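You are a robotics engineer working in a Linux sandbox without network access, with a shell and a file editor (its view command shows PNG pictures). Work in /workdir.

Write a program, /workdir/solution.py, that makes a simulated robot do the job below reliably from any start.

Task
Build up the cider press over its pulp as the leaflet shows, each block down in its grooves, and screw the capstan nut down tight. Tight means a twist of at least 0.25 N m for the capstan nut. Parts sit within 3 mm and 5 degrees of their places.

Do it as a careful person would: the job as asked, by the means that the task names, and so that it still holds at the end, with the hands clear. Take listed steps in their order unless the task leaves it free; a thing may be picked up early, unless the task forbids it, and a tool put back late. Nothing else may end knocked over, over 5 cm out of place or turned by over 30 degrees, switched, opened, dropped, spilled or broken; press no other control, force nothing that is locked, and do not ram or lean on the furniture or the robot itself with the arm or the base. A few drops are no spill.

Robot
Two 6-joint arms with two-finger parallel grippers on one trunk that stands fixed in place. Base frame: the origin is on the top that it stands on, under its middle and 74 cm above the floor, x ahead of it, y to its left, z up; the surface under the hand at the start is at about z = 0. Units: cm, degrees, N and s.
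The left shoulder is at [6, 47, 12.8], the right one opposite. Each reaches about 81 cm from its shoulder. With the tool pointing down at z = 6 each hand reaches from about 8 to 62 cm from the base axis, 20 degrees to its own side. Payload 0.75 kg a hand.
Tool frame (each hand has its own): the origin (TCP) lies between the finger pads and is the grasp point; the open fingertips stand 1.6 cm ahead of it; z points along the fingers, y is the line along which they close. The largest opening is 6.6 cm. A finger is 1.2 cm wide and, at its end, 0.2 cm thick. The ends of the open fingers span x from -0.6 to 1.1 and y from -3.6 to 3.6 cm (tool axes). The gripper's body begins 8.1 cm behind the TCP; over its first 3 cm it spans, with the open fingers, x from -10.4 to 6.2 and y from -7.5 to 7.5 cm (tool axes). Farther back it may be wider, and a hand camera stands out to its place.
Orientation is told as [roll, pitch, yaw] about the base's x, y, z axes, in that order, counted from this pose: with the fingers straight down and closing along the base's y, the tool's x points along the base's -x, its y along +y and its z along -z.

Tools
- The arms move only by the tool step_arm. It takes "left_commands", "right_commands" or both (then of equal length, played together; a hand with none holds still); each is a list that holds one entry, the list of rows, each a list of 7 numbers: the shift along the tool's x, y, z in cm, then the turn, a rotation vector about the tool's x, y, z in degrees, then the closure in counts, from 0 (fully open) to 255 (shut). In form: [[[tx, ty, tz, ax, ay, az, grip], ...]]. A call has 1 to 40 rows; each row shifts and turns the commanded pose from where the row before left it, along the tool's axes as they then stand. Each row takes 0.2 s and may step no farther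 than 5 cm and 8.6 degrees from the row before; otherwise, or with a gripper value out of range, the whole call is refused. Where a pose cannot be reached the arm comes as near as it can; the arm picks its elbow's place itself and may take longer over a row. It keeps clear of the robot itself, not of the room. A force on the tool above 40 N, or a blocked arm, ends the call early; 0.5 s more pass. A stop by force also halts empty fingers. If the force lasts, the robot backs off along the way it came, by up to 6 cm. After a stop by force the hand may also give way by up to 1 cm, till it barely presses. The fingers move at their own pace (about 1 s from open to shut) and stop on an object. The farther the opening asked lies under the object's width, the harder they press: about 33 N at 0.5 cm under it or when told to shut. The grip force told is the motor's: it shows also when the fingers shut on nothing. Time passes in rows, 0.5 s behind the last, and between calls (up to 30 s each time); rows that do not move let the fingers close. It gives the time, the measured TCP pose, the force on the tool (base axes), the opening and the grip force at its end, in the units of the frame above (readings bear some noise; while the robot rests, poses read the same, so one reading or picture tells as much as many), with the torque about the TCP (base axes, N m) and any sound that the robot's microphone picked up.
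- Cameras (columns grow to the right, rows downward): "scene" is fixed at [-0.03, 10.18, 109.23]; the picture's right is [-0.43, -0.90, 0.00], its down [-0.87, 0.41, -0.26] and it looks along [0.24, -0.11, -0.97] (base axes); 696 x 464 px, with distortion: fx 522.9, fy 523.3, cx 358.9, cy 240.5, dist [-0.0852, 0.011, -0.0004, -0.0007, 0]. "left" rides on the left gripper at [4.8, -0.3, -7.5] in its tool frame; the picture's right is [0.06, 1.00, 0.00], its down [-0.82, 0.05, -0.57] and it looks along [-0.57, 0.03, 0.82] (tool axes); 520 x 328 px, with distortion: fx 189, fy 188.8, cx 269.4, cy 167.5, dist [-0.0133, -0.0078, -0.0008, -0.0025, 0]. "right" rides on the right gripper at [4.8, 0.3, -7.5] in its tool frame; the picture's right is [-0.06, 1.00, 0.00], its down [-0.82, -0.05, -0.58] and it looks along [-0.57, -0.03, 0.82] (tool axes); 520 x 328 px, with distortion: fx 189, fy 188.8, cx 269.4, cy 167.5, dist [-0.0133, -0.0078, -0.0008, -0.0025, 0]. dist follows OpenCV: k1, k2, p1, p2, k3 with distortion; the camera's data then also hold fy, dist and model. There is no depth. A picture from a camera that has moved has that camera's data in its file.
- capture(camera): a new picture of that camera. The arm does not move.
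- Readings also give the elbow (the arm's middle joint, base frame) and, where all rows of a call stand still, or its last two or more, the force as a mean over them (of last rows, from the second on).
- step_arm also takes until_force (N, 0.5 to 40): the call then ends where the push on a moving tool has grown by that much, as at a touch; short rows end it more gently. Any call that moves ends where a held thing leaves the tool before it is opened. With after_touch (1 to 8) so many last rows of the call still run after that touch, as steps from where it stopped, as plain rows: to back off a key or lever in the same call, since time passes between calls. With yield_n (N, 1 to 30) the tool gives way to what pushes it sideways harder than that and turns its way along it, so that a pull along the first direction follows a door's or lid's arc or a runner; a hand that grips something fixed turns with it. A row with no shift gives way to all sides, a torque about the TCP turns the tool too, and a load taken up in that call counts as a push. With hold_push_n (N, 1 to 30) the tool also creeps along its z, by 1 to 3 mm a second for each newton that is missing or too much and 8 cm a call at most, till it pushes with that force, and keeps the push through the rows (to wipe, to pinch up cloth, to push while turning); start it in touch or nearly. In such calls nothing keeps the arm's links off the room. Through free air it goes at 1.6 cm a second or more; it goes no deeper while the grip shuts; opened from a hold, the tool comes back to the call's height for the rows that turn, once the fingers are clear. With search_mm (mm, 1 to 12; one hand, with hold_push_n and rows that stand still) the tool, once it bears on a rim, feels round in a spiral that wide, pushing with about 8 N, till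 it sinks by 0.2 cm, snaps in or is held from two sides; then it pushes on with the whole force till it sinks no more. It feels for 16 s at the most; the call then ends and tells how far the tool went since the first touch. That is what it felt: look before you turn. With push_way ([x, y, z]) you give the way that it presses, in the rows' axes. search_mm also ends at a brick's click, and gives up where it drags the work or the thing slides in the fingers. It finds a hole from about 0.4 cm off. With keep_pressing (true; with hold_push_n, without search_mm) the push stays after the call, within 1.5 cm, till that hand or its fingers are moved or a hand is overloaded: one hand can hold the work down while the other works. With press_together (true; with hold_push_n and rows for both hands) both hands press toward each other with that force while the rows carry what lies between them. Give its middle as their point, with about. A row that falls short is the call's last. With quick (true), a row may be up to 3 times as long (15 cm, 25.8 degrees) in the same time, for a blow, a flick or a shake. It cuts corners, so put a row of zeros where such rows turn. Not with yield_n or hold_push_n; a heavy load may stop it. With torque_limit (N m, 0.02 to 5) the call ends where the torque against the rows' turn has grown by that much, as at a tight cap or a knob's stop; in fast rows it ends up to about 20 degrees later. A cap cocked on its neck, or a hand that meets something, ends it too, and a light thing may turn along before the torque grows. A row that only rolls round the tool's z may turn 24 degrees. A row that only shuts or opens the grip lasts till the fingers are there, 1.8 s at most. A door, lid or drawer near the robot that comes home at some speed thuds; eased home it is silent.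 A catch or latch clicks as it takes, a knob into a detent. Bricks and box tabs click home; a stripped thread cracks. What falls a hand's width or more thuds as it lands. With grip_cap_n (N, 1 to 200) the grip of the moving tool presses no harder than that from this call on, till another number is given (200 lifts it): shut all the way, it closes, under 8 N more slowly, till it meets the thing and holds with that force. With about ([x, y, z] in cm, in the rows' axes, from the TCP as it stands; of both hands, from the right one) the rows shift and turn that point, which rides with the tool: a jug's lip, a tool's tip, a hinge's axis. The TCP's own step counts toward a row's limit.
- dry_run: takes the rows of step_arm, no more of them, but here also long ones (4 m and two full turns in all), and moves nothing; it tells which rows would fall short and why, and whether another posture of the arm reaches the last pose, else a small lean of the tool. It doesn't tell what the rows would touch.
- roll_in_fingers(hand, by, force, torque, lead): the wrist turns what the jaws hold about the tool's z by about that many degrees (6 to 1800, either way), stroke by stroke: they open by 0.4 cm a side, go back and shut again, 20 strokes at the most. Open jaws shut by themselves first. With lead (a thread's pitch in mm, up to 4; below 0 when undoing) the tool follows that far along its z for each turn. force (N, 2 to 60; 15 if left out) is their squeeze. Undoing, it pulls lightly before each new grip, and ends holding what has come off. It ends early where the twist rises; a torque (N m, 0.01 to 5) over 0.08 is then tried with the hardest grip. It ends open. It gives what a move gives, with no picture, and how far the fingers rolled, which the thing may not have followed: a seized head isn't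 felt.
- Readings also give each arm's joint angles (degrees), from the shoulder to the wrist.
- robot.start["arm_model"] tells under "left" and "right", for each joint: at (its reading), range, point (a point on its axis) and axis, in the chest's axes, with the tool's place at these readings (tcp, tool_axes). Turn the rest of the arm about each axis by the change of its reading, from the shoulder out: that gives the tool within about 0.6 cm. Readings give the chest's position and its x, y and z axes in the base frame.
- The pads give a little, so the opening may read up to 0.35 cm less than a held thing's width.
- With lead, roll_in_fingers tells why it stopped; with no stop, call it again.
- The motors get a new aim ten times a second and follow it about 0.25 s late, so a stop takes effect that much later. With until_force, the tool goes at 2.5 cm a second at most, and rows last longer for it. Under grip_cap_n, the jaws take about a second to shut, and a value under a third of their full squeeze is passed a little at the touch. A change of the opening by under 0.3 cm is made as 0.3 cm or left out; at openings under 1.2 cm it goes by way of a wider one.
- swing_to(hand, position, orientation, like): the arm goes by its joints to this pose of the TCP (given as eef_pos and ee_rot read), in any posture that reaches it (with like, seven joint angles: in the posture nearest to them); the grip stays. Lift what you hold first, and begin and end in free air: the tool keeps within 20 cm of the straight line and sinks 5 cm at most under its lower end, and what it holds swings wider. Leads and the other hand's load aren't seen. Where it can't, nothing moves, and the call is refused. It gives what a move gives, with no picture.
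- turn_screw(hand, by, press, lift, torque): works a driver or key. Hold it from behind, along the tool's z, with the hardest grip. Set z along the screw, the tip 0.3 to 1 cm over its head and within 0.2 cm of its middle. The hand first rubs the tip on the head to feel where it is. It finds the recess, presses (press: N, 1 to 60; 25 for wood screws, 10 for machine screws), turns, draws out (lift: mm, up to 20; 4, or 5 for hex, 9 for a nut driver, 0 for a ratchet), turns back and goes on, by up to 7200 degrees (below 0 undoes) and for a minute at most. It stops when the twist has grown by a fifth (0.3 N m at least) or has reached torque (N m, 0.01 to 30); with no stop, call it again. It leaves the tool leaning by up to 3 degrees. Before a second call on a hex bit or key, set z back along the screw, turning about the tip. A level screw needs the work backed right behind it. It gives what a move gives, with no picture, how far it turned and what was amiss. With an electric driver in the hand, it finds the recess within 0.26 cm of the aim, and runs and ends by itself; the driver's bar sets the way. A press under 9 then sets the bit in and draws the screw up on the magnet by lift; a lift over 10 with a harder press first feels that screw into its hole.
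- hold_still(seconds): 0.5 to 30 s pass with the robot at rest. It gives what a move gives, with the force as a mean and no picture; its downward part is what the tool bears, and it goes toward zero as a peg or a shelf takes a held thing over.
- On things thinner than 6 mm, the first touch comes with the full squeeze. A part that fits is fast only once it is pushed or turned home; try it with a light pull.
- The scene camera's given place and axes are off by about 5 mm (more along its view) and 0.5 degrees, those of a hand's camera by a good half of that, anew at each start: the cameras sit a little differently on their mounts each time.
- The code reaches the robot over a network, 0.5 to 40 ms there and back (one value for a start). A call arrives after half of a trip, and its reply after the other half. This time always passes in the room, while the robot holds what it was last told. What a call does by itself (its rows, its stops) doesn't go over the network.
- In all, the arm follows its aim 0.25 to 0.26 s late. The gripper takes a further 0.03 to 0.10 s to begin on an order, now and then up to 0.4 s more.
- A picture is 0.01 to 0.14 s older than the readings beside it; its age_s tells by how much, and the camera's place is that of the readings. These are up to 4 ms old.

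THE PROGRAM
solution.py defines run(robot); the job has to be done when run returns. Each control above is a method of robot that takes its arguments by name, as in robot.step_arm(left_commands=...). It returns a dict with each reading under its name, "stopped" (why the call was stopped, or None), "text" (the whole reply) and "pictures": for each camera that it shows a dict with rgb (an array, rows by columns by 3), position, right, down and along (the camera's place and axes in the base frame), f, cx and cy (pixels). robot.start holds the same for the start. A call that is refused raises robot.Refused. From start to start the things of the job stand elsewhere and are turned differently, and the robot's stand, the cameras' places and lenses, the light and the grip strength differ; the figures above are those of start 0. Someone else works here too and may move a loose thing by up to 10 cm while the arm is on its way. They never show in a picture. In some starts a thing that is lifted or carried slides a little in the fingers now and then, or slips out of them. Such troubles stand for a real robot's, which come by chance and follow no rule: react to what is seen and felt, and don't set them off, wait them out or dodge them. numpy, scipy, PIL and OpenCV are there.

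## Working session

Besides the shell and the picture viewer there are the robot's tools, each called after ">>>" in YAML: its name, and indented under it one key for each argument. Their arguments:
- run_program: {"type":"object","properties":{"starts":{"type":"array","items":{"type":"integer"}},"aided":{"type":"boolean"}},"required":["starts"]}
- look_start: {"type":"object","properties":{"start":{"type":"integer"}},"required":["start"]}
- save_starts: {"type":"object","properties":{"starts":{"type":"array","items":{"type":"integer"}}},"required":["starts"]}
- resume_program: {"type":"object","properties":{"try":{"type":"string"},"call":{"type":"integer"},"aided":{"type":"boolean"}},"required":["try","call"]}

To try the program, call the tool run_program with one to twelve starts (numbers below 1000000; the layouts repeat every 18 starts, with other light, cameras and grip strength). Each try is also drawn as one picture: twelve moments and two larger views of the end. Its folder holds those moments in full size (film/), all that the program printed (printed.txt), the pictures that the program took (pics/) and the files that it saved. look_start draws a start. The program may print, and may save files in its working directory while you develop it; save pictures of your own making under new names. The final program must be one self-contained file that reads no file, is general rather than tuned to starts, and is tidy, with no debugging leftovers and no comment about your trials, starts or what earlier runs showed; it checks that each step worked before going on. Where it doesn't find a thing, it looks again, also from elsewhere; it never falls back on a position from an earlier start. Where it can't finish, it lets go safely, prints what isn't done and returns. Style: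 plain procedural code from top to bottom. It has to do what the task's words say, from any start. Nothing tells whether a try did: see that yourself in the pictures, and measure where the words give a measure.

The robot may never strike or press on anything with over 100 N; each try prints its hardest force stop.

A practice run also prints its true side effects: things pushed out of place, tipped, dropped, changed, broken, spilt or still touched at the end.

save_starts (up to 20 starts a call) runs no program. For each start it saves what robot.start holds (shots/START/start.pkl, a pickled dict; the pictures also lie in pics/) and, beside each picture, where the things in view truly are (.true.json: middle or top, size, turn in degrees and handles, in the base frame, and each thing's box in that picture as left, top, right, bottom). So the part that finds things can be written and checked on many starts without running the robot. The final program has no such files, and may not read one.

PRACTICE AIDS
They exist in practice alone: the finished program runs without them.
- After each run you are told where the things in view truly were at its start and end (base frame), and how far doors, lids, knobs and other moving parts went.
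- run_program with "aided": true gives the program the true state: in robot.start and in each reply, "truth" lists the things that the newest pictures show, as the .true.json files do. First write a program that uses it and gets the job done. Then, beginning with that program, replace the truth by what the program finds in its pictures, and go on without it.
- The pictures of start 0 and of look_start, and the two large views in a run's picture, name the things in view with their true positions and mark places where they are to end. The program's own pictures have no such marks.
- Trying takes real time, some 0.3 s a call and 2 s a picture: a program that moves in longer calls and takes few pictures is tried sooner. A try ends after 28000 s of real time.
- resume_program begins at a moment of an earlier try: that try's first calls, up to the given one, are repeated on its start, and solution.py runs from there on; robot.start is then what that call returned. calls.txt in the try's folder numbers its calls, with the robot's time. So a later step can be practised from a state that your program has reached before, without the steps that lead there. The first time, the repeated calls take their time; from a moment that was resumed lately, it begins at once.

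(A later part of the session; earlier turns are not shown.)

>>> run_program:
  starts: [232,250,268,234,235,238,240,241,245,247,248,260]
  aided: true

```text
start 232: the program ran to its end; ended at 876 s after 535 calls; force stops 0; side effects: none; picture: runs/032_start232/film.png
truly, at the start (base frame, cm): half plate middle [12.3, 22.5, 2.6], turned -71.0 degrees; half plate middle [37.2, 18.1, 2.9], turned 15.0 degrees; long block middle [17.5, -12.9, 2.4], turned 7.0 degrees; long block middle [39.9, -27.4, 2.4], turned -71.0 degrees; dark block middle [19.2, -20.9, 2.4], turned 67.0 degrees; dark block middle [43.0, 0.5, 2.4], turned -71.0 degrees; thrust bar middle [26.0, 35.0, 2.7], turned 0.0 degrees; brass collar middle [33.0, -30.5, 2.4], turned -90.0 degrees; capstan nut middle [20.6, -36.7, 2.3], turned -134.0 degrees; basket press middle [27.8, 0.5, 11.9], turned -90.0 degrees; cider press board middle [29.0, 0.5, 1.3], turned -90.0 degrees; cider press leaflet middle [58.9, -2.4, 13.3], turned -91.0 degrees
truly, at the end (base frame, cm): half plate middle [32.6, 0.6, 15.4], turned -90.0 degrees; half plate middle [25.4, 0.5, 15.4], turned 90.0 degrees; long block middle [29.0, -2.7, 16.3], turned 0.0 degrees; long block middle [29.0, 3.9, 16.3], turned -180.0 degrees; dark block middle [25.8, 0.4, 18.3], turned 90.0 degrees; dark block middle [32.3, 0.5, 18.3], turned -90.0 degrees; thrust bar middle [29.1, 0.4, 19.7], turned -179.0 degrees; brass collar middle [29.0, 0.5, 20.6], turned 98.0 degrees; capstan nut middle [29.0, 0.5, 22.1], turned 150.0 degrees; yellow t-shirt middle [37.8, 60.9, 3.3], its own corners (two of the hem, then the upper outer ends) [[36.3, 56.5, 0.1], [35.9, 62.0, 0.1], [35.9, 70.8, 0.1], [43.0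, 56.4, 0.1]], the middle of its top edge [38.0, 63.9, 5.7], 19% lying open
392 the nut is not where it was.
534 The press is built up and the nut is tight (0.66 N m).
calls 535 cpu 335

start 250: the program ran to its end; ended at 868 s after 460 calls; force stops 0; side effects: none; picture: runs/032_start250/film.png
truly, at the start (base frame, cm): half plate middle [12.3, 22.5, 2.6], turned -71.0 degrees; half plate middle [37.2, 18.1, 2.9], turned 15.0 degrees; long block middle [17.5, -12.9, 2.4], turned 7.0 degrees; long block middle [39.9, -27.4, 2.4], turned -71.0 degrees; dark block middle [19.2, -20.9, 2.4], turned 67.0 degrees; dark block middle [43.0, 0.5, 2.4], turned -71.0 degrees; thrust bar middle [26.0, 35.0, 2.7], turned 0.0 degrees; brass collar middle [33.0, -30.5, 2.4], turned -90.0 degrees; capstan nut middle [20.6, -36.7, 2.3], turned -134.0 degrees; basket press middle [27.8, 0.5, 11.9], turned -90.0 degrees; cider press board middle [29.0, 0.5, 1.3], turned -90.0 degrees; cider press leaflet middle [58.9, -2.4, 13.3], turned -91.0 degrees
truly, at the end (base frame, cm): half plate middle [25.4, 0.5, 15.5], turned 90.0 degrees; half plate middle [32.7, 0.5, 15.4], turned -90.0 degrees; long block middle [29.1, 3.9, 16.3], turned 0.0 degrees; long block middle [29.0, -2.8, 16.3], turned 180.0 degrees; dark block middle [25.7, 0.5, 18.3], turned 89.0 degrees; dark block middle [32.3, 0.5, 18.3], turned -90.0 degrees; thrust bar middle [29.0, 0.5, 19.7], turned 180.0 degrees; brass collar middle [29.0, 0.5, 20.6], turned 106.0 degrees; capstan nut middle [29.0, 0.5, 22.1], turned 52.0 degrees; yellow t-shirt middle [37.8, 60.9, 3.3], its own corners (two of the hem, then the upper outer ends) [[36.3, 56.5, 0.1], [35.9, 62.0, 0.1], [35.9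, 70.8, 0.1], [43.0, 56.4, 0.1]], the middle of its top edge [38.0, 63.9, 5.7], 19% lying open
459 The press is built up and the nut is tight (0.64 N m).
calls 460 cpu 327

start 268: the program ran to its end; ended at 1040 s after 571 calls; force stops 0; side effects: none; picture: runs/032_start268/film.png
truly, at the start (base frame, cm): half plate middle [12.3, 22.5, 2.6], turned -71.0 degrees; half plate middle [37.2, 18.1, 2.9], turned 15.0 degrees; long block middle [17.5, -12.9, 2.4], turned 7.0 degrees; long block middle [39.9, -27.4, 2.4], turned -71.0 degrees; dark block middle [19.2, -20.9, 2.4], turned 67.0 degrees; dark block middle [43.0, 0.5, 2.4], turned -71.0 degrees; thrust bar middle [26.0, 35.0, 2.7], turned 0.0 degrees; brass collar middle [33.0, -30.5, 2.4], turned -90.0 degrees; capstan nut middle [20.6, -36.7, 2.3], turned -134.0 degrees; basket press middle [27.8, 0.5, 11.9], turned -90.0 degrees; cider press board middle [29.0, 0.5, 1.3], turned -90.0 degrees; cider press leaflet middle [58.9, -2.4, 13.3], turned -91.0 degrees
truly, at the end (base frame, cm): half plate middle [25.3, 0.5, 15.5], turned 90.0 degrees; half plate middle [32.7, 0.5, 15.4], turned -90.0 degrees; long block middle [29.0, 3.9, 16.3], turned 0.0 degrees; long block middle [29.1, -2.7, 16.3], turned -180.0 degrees; dark block middle [25.8, 0.5, 18.3], turned 90.0 degrees; dark block middle [32.4, 0.6, 18.3], turned -89.0 degrees; thrust bar middle [29.0, 0.5, 19.7], turned -180.0 degrees; brass collar middle [29.1, 0.5, 20.6], turned -75.0 degrees; capstan nut middle [29.0, 0.5, 22.1], turned 153.0 degrees; yellow t-shirt middle [37.8, 60.9, 3.3], its own corners (two of the hem, then the upper outer ends) [[36.3, 56.5, 0.1], [35.9, 62.0, 0.1], [35.9, 70.8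, 0.1], [43.0, 56.4, 0.1]], the middle of its top edge [38.0, 63.9, 5.7], 19% lying open
398 the nut slipped out of the right hand.
416 the nut slipped out of the right hand.
570 The press is built up and the nut is tight (0.66 N m).
calls 571 cpu 432

start 234: the program ran to its end; ended at 967 s after 558 calls; force stops 0; side effects: none; picture: runs/032_start234/film.png
truly, at the start (base frame, cm): half plate middle [23.6, 19.9, 2.9], turned -9.0 degrees; half plate middle [40.9, 21.9, 2.9], turned 91.0 degrees; long block middle [22.0, -29.1, 2.4], turned -52.0 degrees; long block middle [48.1, -30.9, 2.4], turned 178.0 degrees; dark block middle [15.9, -15.8, 1.3], turned -87.0 degrees; dark block middle [47.3, -15.8, 2.4], turned -57.0 degrees; thrust bar middle [31.0, 35.0, 2.7], turned 0.0 degrees; brass collar middle [38.0, -30.5, 2.4], turned -90.0 degrees; capstan nut middle [27.2, -38.9, 2.3], turned 70.0 degrees; basket press middle [32.8, 0.5, 11.9], turned -90.0 degrees; cider press board middle [34.0, 0.5, 1.3], turned -90.0 degrees; cider press leaflet middle [62.9, 3.4, 13.3], turned -88.0 degrees
truly, at the end (base frame, cm): half plate middle [30.4, 0.5, 15.4], turned 90.0 degrees; half plate middle [37.7, 0.6, 15.4], turned -90.0 degrees; long block middle [34.1, -2.8, 16.3], turned -180.0 degrees; long block middle [34.0, 3.8, 16.3], turned -180.0 degrees; dark block middle [30.7, 0.5, 18.3], turned 90.0 degrees; dark block middle [37.4, 0.5, 18.3], turned -90.0 degrees; thrust bar middle [33.9, 0.5, 19.7], turned 180.0 degrees; brass collar middle [34.0, 0.5, 20.6], turned 111.0 degrees; capstan nut middle [34.0, 0.5, 22.1], turned -93.0 degrees; yellow t-shirt middle [42.8, 60.9, 3.3], its own corners (two of the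 hem, then the upper outer ends) [[41.3, 56.5, 0.1], [40.9, 62.0, 0.1], [40.9, 70.8, 0.1], [48.0, 56.4, 0.1]], the middle of its top edge [43.0, 63.9, 5.7], 19% lying open
334 the right hand is held back.
557 The press is built up and the nut is tight (0.64 N m).
calls 558 cpu 386

start 235: the program ran to its end; ended at 1907 s after 337 calls; force stops 0; side effects: none; picture: runs/032_start235/film.png
truly, at the start (base frame, cm): half plate middle [22.3, 19.5, 2.9], turned -117.0 degrees; half plate middle [39.2, 22.0, 2.9], turned -90.0 degrees; long block middle [26.5, -15.5, 2.4], turned 0.0 degrees; long block middle [45.6, -24.8, 2.4], turned 109.0 degrees; dark block middle [25.9, -30.3, 2.4], turned 89.0 degrees; dark block middle [40.0, -15.5, 2.4], turned 0.0 degrees; thrust bar middle [31.0, 35.0, 2.7], turned 0.0 degrees; brass collar middle [38.0, -30.5, 2.4], turned -90.0 degrees; capstan nut middle [20.2, -33.1, 2.3], turned -94.0 degrees; basket press middle [32.8, 0.5, 11.9], turned -90.0 degrees; cider press board middle [34.0, 0.5, 1.3], turned -90.0 degrees; cider press leaflet middle [62.9, 10.4, 13.3], turned -91.0 degrees
truly, at the end (base frame, cm): half plate middle [24.1, 16.5, 4.5], turned -93.0 degrees; half plate middle [30.3, 0.5, 15.5], turned 90.0 degrees; long block middle [26.5, -15.5, 2.4], turned 0.0 degrees; long block middle [45.6, -24.8, 2.4], turned 109.0 degrees; dark block middle [25.9, -30.3, 2.4], turned 89.0 degrees; dark block middle [40.0, -15.5, 2.4], turned 0.0 degrees; thrust bar middle [31.0, 35.0, 2.7], turned 0.0 degrees; brass collar middle [38.0, -30.5, 2.4], turned -90.0 degrees; capstan nut middle [20.2, -33.1, 2.3], turned -94.0 degrees; yellow t-shirt middle [42.8, 60.9, 3.3],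 its own corners (two of the hem, then the upper outer ends) [[41.3, 56.5, 0.1], [40.9, 62.0, 0.1], [40.9, 70.8, 0.1], [48.0, 56.4, 0.1]], the middle of its top edge [43.0, 63.9, 5.7], 19% lying open
16 the half plate slipped out of the left hand.
86 no half plate is to be seen.
118 no half plate is to be seen.
152 no half plate is to be seen.
185 no half plate is to be seen.
217 no half plate is to be seen.
250 no half plate is to be seen.
282 no half plate is to be seen.
314 no half plate is to be seen.
336 ])
                     ~~~~~~~~~~~~~~~~~~~~^^^^^^^^^^^^^^^^^^^^
  File "solution.py", line 2018, in call
    if time.process_time()>CPU_CAP and name=='capture': raise RuntimeError('cpu cap')
                                                        ^^^^^^^^^^^^^^^^^^^^^^^^^^^^^
RuntimeError: cpu cap

calls 337 cpu 1224

start 238: the program ran to its end; ended at 1141 s after 611 calls; force stops 0; side effects: none; picture: runs/032_start238/film.png
truly, at the start (base frame, cm): half plate middle [18.9, 22.5, 2.9], turned 8.0 degrees; half plate middle [39.2, 22.0, 2.9], turned -90.0 degrees; long block middle [25.2, -20.9, 2.4], turned 148.0 degrees; long block middle [43.0, -28.0, 2.4], turned -84.0 degrees; dark block middle [25.3, -27.2, 2.4], turned -6.0 degrees; dark block middle [43.4, -13.4, 2.4], turned -24.0 degrees; thrust bar middle [31.0, 35.0, 2.7], turned 0.0 degrees; brass collar middle [38.0, -30.5, 2.4], turned -90.0 degrees; capstan nut middle [26.4, -36.9, 2.3], turned -156.0 degrees; basket press middle [32.8, 0.5, 11.9], turned -90.0 degrees; cider press board middle [34.0, 0.5, 1.3], turned -90.0 degrees; cider press leaflet middle [63.2, -2.0, 13.3], turned -97.0 degrees
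truly, at the end (base frame, cm): half plate middle [30.4, 0.6, 15.4], turned 90.0 degrees; half plate middle [37.6, 0.6, 15.4], turned -91.0 degrees; long block middle [34.1, -2.7, 16.3], turned 0.0 degrees; long block middle [34.0, 3.9, 16.3], turned 0.0 degrees; dark block middle [30.7, 0.4, 18.3], turned 90.0 degrees; dark block middle [37.3, 0.5, 18.3], turned -89.0 degrees; thrust bar middle [34.1, 0.4, 19.7], turned -179.0 degrees; brass collar middle [34.0, 0.5, 20.6], turned -131.0 degrees; capstan nut middle [34.0, 0.5, 22.1], turned -4.0 degrees; yellow t-shirt middle [42.8, 60.9, 3.3], its own corners (two of the hem, then the upper outer ends) [[41.3, 56.5, 0.1], [40.9, 62.0, 0.1], [40.9, 70.8, 0.1], [48.0, 56.4, 0.1]], the middle of its top edge [43.0, 63.9, 5.7], 19% lying open
139 the long block lies 0.2 cm beside and -0.0 cm over its place.
165 the long block lies 0.2 cm beside and 0.0 cm over its place.
169 the long block lies 0.3 cm beside and -0.0 cm over its place.
610 The press is built up and the nut is tight (0.70 N m).
calls 611 cpu 479

start 240: the program ran to its end; ended at 900 s after 646 calls; force stops 0; side effects: none; picture: runs/032_start240/film.png
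truly, at the start (base frame, cm): half plate middle [18.5, 21.6, 2.8], turned 16.0 degrees; half plate middle [42.2, 20.8, 2.9], turned 42.0 degrees; long block middle [24.4, -14.3, 2.4], turned 10.0 degrees; long block middle [49.3, -26.0, 2.4], turned -163.0 degrees; dark block middle [24.5, -38.4, 2.4], turned 87.0 degrees; dark block middle [45.2, -17.4, 2.4], turned -33.0 degrees; thrust bar middle [31.0, 35.0, 2.7], turned 0.0 degrees; brass collar middle [38.0, -30.5, 2.4], turned -90.0 degrees; capstan nut middle [16.9, -2.7, 1.4], turned 88.0 degrees; basket press middle [32.8, 0.5, 11.9], turned -90.0 degrees; cider press board middle [34.0, 0.5, 1.3], turned -90.0 degrees; cider press leaflet middle [63.4, 4.2, 13.3], turned -92.0 degrees
truly, at the end (base frame, cm): half plate middle [30.5, 0.4, 15.4], turned 90.0 degrees; half plate middle [37.8, 0.5, 15.4], turned -90.0 degrees; long block middle [34.1, -2.8, 16.3], turned 0.0 degrees; long block middle [34.0, 3.8, 16.3], turned -180.0 degrees; dark block middle [30.7, 0.5, 18.3], turned 91.0 degrees; dark block middle [37.4, 0.5, 18.3], turned -89.0 degrees; thrust bar middle [34.0, 0.6, 19.7], turned -180.0 degrees; brass collar middle [34.1, 0.5, 20.6], turned -75.0 degrees; capstan nut middle [34.0, 0.5, 22.1], turned 28.0 degrees; yellow t-shirt middle [42.8, 60.9, 3.3], its own corners (two of the hem, then the upper outer ends) [[41.3, 56.5, 0.1], [40.9, 62.0, 0.1], [40.9, 70.8, 0.1], [48.0, 56.4, 0.1]], the middle of its top edge [43.0, 63.9, 5.7], 19% lying open
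645 The press is built up and the nut is tight (0.68 N m).
calls 646 cpu 364

start 241: the program ran to its end; ended at 1012 s after 754 calls; force stops 0; side effects: none; picture: runs/032_start241/film.png
truly, at the start (base frame, cm): half plate middle [17.8, 20.9, 2.7], turned 152.0 degrees; half plate middle [39.2, 22.0, 2.9], turned -90.0 degrees; long block middle [26.5, -15.5, 2.4], turned 0.0 degrees; long block middle [28.8, -38.0, 2.4], turned 180.0 degrees; dark block middle [19.1, -21.4, 2.4], turned -166.0 degrees; dark block middle [40.0, -15.5, 2.4], turned 0.0 degrees; thrust bar middle [31.0, 35.0, 2.7], turned 0.0 degrees; brass collar middle [38.0, -30.5, 2.4], turned -90.0 degrees; capstan nut middle [27.0, -31.5, 2.3], turned -90.0 degrees; basket press middle [32.8, 0.5, 11.9], turned -90.0 degrees; cider press board middle [34.0, 0.5, 1.3], turned -90.0 degrees; cider press leaflet middle [65.4, 0.8, 13.3], turned -89.0 degrees
truly, at the end (base frame, cm): half plate middle [30.4, 0.5, 15.4], turned 90.0 degrees; half plate middle [37.8, 0.5, 15.4], turned -90.0 degrees; long block middle [34.1, -2.7, 16.3], turned -1.0 degrees; long block middle [34.1, 3.9, 16.3], turned 0.0 degrees; dark block middle [30.9, 0.5, 18.3], turned -90.0 degrees; dark block middle [37.5, 0.5, 18.3], turned -90.0 degrees; thrust bar middle [34.1, 0.5, 19.7], turned 179.0 degrees; brass collar middle [34.1, 0.4, 20.6], turned 77.0 degrees; capstan nut middle [34.1, 0.5, 22.1], turned -77.0 degrees; yellow t-shirt middle [42.8, 60.9, 3.3], its own corners (two of the hem, then the upper outer ends) [[41.3, 56.5, 0.1], [40.9, 62.0, 0.1], [40.9, 70.8, 0.1], [48.0, 56.4, 0.1]], the middle of its top edge [43.0, 63.9, 5.7], 19% lying open
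11 the half plate is not where it was.
753 The press is built up and the nut is tight (0.69 N m).
calls 754 cpu 427

start 245: the program ran to its end; ended at 899 s after 511 calls; force stops 0; side effects: none; picture: runs/032_start245/film.png
truly, at the start (base frame, cm): half plate middle [18.8, 23.0, 2.8], turned -60.0 degrees; half plate middle [42.0, 16.9, 2.9], turned 174.0 degrees; long block middle [19.3, -15.7, 2.4], turned 178.0 degrees; long block middle [41.0, -37.4, 2.4], turned 146.0 degrees; dark block middle [26.5, -22.0, 2.4], turned 0.0 degrees; dark block middle [37.7, -19.7, 2.4], turned 58.0 degrees; thrust bar middle [31.0, 35.0, 2.7], turned 0.0 degrees; brass collar middle [38.0, -30.5, 2.4], turned -90.0 degrees; capstan nut middle [22.0, -29.4, 2.3], turned -75.0 degrees; basket press middle [32.8, 0.5, 11.9], turned -90.0 degrees; cider press board middle [34.0, 0.5, 1.3], turned -90.0 degrees; cider press leaflet middle [65.4, 7.5, 13.3], turned -89.0 degrees
truly, at the end (base frame, cm): half plate middle [30.4, 0.5, 15.4], turned 90.0 degrees; half plate middle [37.7, 0.6, 15.4], turned -90.0 degrees; long block middle [34.0, 3.9, 16.3], turned -180.0 degrees; long block middle [34.1, -2.7, 16.3], turned 0.0 degrees; dark block middle [37.3, 0.4, 18.3], turned -90.0 degrees; dark block middle [30.8, 0.5, 18.3], turned -89.0 degrees; thrust bar middle [34.0, 0.5, 19.7], turned -1.0 degrees; brass collar middle [34.1, 0.6, 20.6], turned -37.0 degrees; capstan nut middle [34.0, 0.5, 22.1], turned 97.0 degrees; yellow t-shirt middle [42.8, 60.9, 3.3], its own corners (two of the hem, then the upper outer ends) [[41.3, 56.5, 0.1], [40.9, 62.0, 0.1], [40.9, 70.8, 0.1], [48.0, 56.4, 0.1]], the middle of its top edge [43.0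, 63.9, 5.7], 19% lying open
121 the long block lies 0.2 cm beside and -0.0 cm over its place.
510 The press is built up and the nut is tight (0.64 N m).
calls 511 cpu 350

start 247: the program ran to its end; ended at 962 s after 474 calls; force stops 0; side effects: none; picture: runs/032_start247/film.png
truly, at the start (base frame, cm): half plate middle [20.5, 23.9, 2.9], turned -164.0 degrees; half plate middle [39.7, 20.5, 2.9], turned -135.0 degrees; long block middle [26.8, -13.6, 2.4], turned 0.0 degrees; long block middle [43.8, -28.7, 2.4], turned -105.0 degrees; dark block middle [26.5, -22.0, 2.4], turned 0.0 degrees; dark block middle [40.0, -15.5, 2.4], turned 0.0 degrees; thrust bar middle [31.0, 35.0, 2.7], turned 0.0 degrees; brass collar middle [38.0, -30.5, 2.4], turned -90.0 degrees; capstan nut middle [19.6, -29.7, 2.3], turned -7.0 degrees; basket press middle [32.8, 0.5, 11.9], turned -90.0 degrees; cider press board middle [34.0, 0.5, 1.3], turned -90.0 degrees; cider press leaflet middle [64.2, -2.5, 13.3], turned -88.0 degrees
truly, at the end (base frame, cm): half plate middle [37.8, 0.5, 15.4], turned -90.0 degrees; half plate middle [30.4, 0.5, 15.4], turned 90.0 degrees; long block middle [34.0, 3.9, 16.3], turned 0.0 degrees; long block middle [34.0, -2.8, 16.3], turned 0.0 degrees; dark block middle [30.7, 0.4, 18.3], turned -89.0 degrees; dark block middle [37.3, 0.5, 18.3], turned -90.0 degrees; thrust bar middle [34.0, 0.5, 19.7], turned 0.0 degrees; brass collar middle [34.0, 0.5, 20.6], turned 74.0 degrees; capstan nut middle [34.0, 0.5, 22.1], turned 86.0 degrees; yellow t-shirt middle [42.8, 60.9, 3.3], its own corners (two of the hem, then the upper outer ends) [[41.3, 56.5, 0.1], [40.9, 62.0, 0.1], [40.9, 70.8, 0.1],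 [48.0, 56.4, 0.1]], the middle of its top edge [43.0, 63.9, 5.7], 19% lying open
473 The press is built up and the nut is tight (0.64 N m).
calls 474 cpu 413

start 248: the program ran to its end; ended at 1112 s after 602 calls; force stops 0; side effects: none; picture: runs/032_start248/film.png
truly, at the start (base frame, cm): half plate middle [18.8, 23.0, 2.8], turned -28.0 degrees; half plate middle [44.7, 21.2, 2.9], turned -115.0 degrees; long block middle [15.7, -14.0, 1.0], turned 99.0 degrees; long block middle [46.3, -27.1, 2.4], turned -73.0 degrees; dark block middle [26.5, -25.2, 2.4], turned -24.0 degrees; dark block middle [46.0, -14.0, 2.4], turned 159.0 degrees; thrust bar middle [31.0, 35.0, 2.7], turned 0.0 degrees; brass collar middle [38.0, -30.5, 2.4], turned -90.0 degrees; capstan nut middle [24.9, -36.7, 2.3], turned 71.0 degrees; basket press middle [32.8, 0.5, 11.9], turned -90.0 degrees; cider press board middle [34.0, 0.5, 1.3], turned -90.0 degrees; cider press leaflet middle [64.4, -5.5, 13.3], turned -93.0 degrees
truly, at the end (base frame, cm): half plate middle [30.4, 0.5, 15.4], turned 90.0 degrees; half plate middle [37.6, 0.5, 15.4], turned -90.0 degrees; long block middle [34.1, 3.7, 16.3], turned 0.0 degrees; long block middle [34.1, -2.7, 16.3], turned 180.0 degrees; dark block middle [30.8, 0.5, 18.3], turned 89.0 degrees; dark block middle [37.3, 0.5, 18.3], turned 90.0 degrees; thrust bar middle [34.0, 0.5, 19.7], turned 180.0 degrees; brass collar middle [34.0, 0.4, 20.6], turned 106.0 degrees; capstan nut middle [34.0, 0.5, 22.1], turned -63.0 degrees; yellow t-shirt middle [42.8, 60.9, 3.3], its own corners (two of the hem, then the upper outer ends) [[41.3, 56.5, 0.1], [40.9, 62.0, 0.1], [40.9, 70.8, 0.1], [48.0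, 56.4, 0.1]], the middle of its top edge [43.0, 63.9, 5.7], 19% lying open
344 the nut is not where it was.
444 the left hand is held back.
481 the left hand is held back.
515 the left hand is held back.
533 the left hand is held back.
555 the left hand is held back.
601 The press is built up and the nut is tight (0.69 N m).
calls 602 cpu 433

start 260: the program ran to its end; ended at 1137 s after 729 calls; force stops 0; side effects: none; picture: runs/032_start260/film.png
truly, at the start (base frame, cm): half plate middle [17.0, 24.4, 2.6], turned -157.0 degrees; half plate middle [43.5, 21.5, 2.9], turned -170.0 degrees; long block middle [26.7, -24.6, 2.4], turned -32.0 degrees; long block middle [47.9, -27.5, 2.4], turned -110.0 degrees; dark block middle [16.6, -24.7, 1.9], turned -113.0 degrees; dark block middle [46.9, -15.0, 2.4], turned -149.0 degrees; thrust bar middle [31.0, 35.0, 2.7], turned 0.0 degrees; brass collar middle [38.0, -30.5, 2.4], turned -90.0 degrees; capstan nut middle [17.5, -35.1, 1.7], turned -17.0 degrees; basket press middle [32.8, 0.5, 11.9], turned -90.0 degrees; cider press board middle [34.0, 0.5, 1.3], turned -90.0 degrees; cider press leaflet middle [63.1, 7.2, 13.3], turned -91.0 degrees
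truly, at the end (base frame, cm): half plate middle [37.8, 0.6, 15.5], turned -90.0 degrees; half plate middle [30.3, 0.6, 15.5], turned 89.0 degrees; long block middle [34.1, -2.7, 16.3], turned -180.0 degrees; long block middle [34.0, 3.9, 16.3], turned -180.0 degrees; dark block middle [30.8, 0.5, 18.3], turned -90.0 degrees; dark block middle [37.4, 0.5, 18.3], turned -90.0 degrees; thrust bar middle [34.0, 0.5, 19.7], turned 180.0 degrees; brass collar middle [34.0, 0.4, 20.6], turned 133.0 degrees; capstan nut middle [34.0, 0.5, 22.2], turned 66.0 degrees; yellow t-shirt middle [42.8, 60.9, 3.3], its own corners (two of the hem, then the upper outer ends) [[41.3, 56.5, 0.1], [40.9, 62.0, 0.1], [40.9, 70.8, 0.1], [48.0, 56.4, 0.1]], the middle of its top edge [43.0, 63.9, 5.7], 19% lying open
565 the fingers do not go between the nut's wings.
591 the left hand is held back.
608 the left hand is held back.
628 the left hand is held back.
647 the left hand is held back.
672 the left hand is held back.
691 the left hand is held back.
708 the left hand is held back.
726 the left hand is held back.
728 Not done: the nut is not tight.
calls 729 cpu 418
```

```bash
cd /workdir; ls; ls dev; wc dev/*.py | tail -80
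```

```text
dev
pics
runs
shots
solution.py
start0
v
a1.py
a2.py
a3.py
act.py
b1.py
b2.py
b3.py
b4.py
build.py
c1.py
c10.py
c11.py
c12.py
c13.py
c14.py
c15.py
c16.py
c17.py
c18.py
c19.py
c2.py
c20.py
c21.py
c22.py
c23.py
c24.py
c25.py
c26.py
c27.py
c28.py
c29.py
c3.py
c30.py
c4.py
c5.py
c6.py
c7.out
c7.py
c8.py
c9.py
cases.py
d1.py
d2.py
d3.py
d4.py
d5.py
d6.py
d7.py
data.py
dims.py
drifts.pkl
drifts_015_start13.pkl
drifts_015_start4.pkl
drops.pkl
dry_set.pkl
e1.py
e9a.py
e9b.py
e9c.py
e9d.py
e9e.py
e9f.py
e9g.py
f1.py
geo.py
grasps_near.pkl
harness.py
held.pkl
job.py
kin.py
l1.py
l2.py
l3.py
labelled.pkl
labels.pkl
mini.py
mkstate.py
mounts.pkl
names.py
o1.py
o2.py
o3.py
o4.py
old
parts.py
plan.py
poses0.pkl
q1.py
q2.py
q3.py
q4.py
q5.py
q6.py
q7.py
q8.py
refit.py
rl.py
see.py
state.py
sub.py
t1.py
t10.py
t11.py
t12.py
t13.py
t14.py
t15.py
t16.py
t17.py
t18.py
t19.py
t2.py
t20.py
t21.py
t22.py
t23.py
t24.py
t25.py
t26.py
t27.py
t28.py
t29.py
t3.py
t30.py
t31.py
t32.py
t32a.out
t33.py
t34.py
t35.py
t4.py
t40.py
t41.py
t42.out
t42.py
t5.py
t6.py
t7.py
t8.py
t9.py
view.py
x1.py
x10.py
x2.py
x3.py
x4.py
x5.py
x6.py
x7.py
x8.py
x9.py
    15     64    862 dev/f1.py
   350   2177  15916 dev/geo.py
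    57    265   3468 dev/harness.py
   408   2449  20004 dev/job.py
    57    323   2417 dev/kin.py
    10     47    867 dev/l1.py
    17     65   1036 dev/l2.py
    12     62    970 dev/l3.py
    27     71   1390 dev/mini.py
     5     27    267 dev/mkstate.py
    15     85   1063 dev/names.py
    14    101   1127 dev/o1.py
    13     53    843 dev/o2.py
    10     42    578 dev/o3.py
    11     36    615 dev/o4.py
    60    538   4187 dev/parts.py
   294   2144  14743 dev/plan.py
     9     36    386 dev/q1.py
    13     64    947 dev/q2.py
    10     76    904 dev/q3.py
    13     71    917 dev/q4.py
    18     92   1184 dev/q5.py
    24    125   1722 dev/q6.py
    10     43    646 dev/q7.py
    16    102   1303 dev/q8.py
    39    123   2104 dev/refit.py
    79    334   4636 dev/rl.py
   188   1489  11261 dev/see.py
     1      1   4930 dev/state.py
     7     21    248 dev/sub.py
    28     76   1747 dev/t1.py
    12     51    880 dev/t10.py
     8     34    532 dev/t11.py
    10     32    509 dev/t12.py
    30    181   2140 dev/t13.py
     9     26    474 dev/t14.py
     3     24    156 dev/t15.py
     6     30    316 dev/t16.py
    12     38    562 dev/t17.py
     8     40    447 dev/t18.py
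     7     30    489 dev/t19.py
    27     86   1328 dev/t2.py
     4     19    200 dev/t20.py
    25    114   2122 dev/t21.py
    52    159   2942 dev/t22.py
     7     21    288 dev/t23.py
    16     53    959 dev/t24.py
    19     81   1112 dev/t25.py
    28    132   2184 dev/t26.py
    11     42    466 dev/t27.py
    10     46    506 dev/t28.py
    10     65    793 dev/t29.py
    24    112   1437 dev/t3.py
    17     73   1093 dev/t30.py
    15     56    973 dev/t31.py
    29    121   1859 dev/t32.py
    10     52    722 dev/t33.py
     8     50    598 dev/t34.py
     4     25    373 dev/t35.py
    32    115   1986 dev/t4.py
    18     47    702 dev/t40.py
    21     79   1420 dev/t41.py
    34    118   2084 dev/t42.py
     8     27    447 dev/t5.py
    19     99   1222 dev/t6.py
    19     76   1357 dev/t7.py
    13     33    588 dev/t8.py
    32    144   2327 dev/t9.py
    12     45    742 dev/view.py
    19     56   1006 dev/x1.py
    18     53    945 dev/x10.py
    29     83   2092 dev/x2.py
    20     66   1298 dev/x3.py
    14     37    612 dev/x4.py
    22     86   1374 dev/x5.py
    25     68   1286 dev/x6.py
    32     90   1751 dev/x7.py
    19     57   1248 dev/x8.py
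    19     68   1222 dev/x9.py
  4484  25579 324071 total
```

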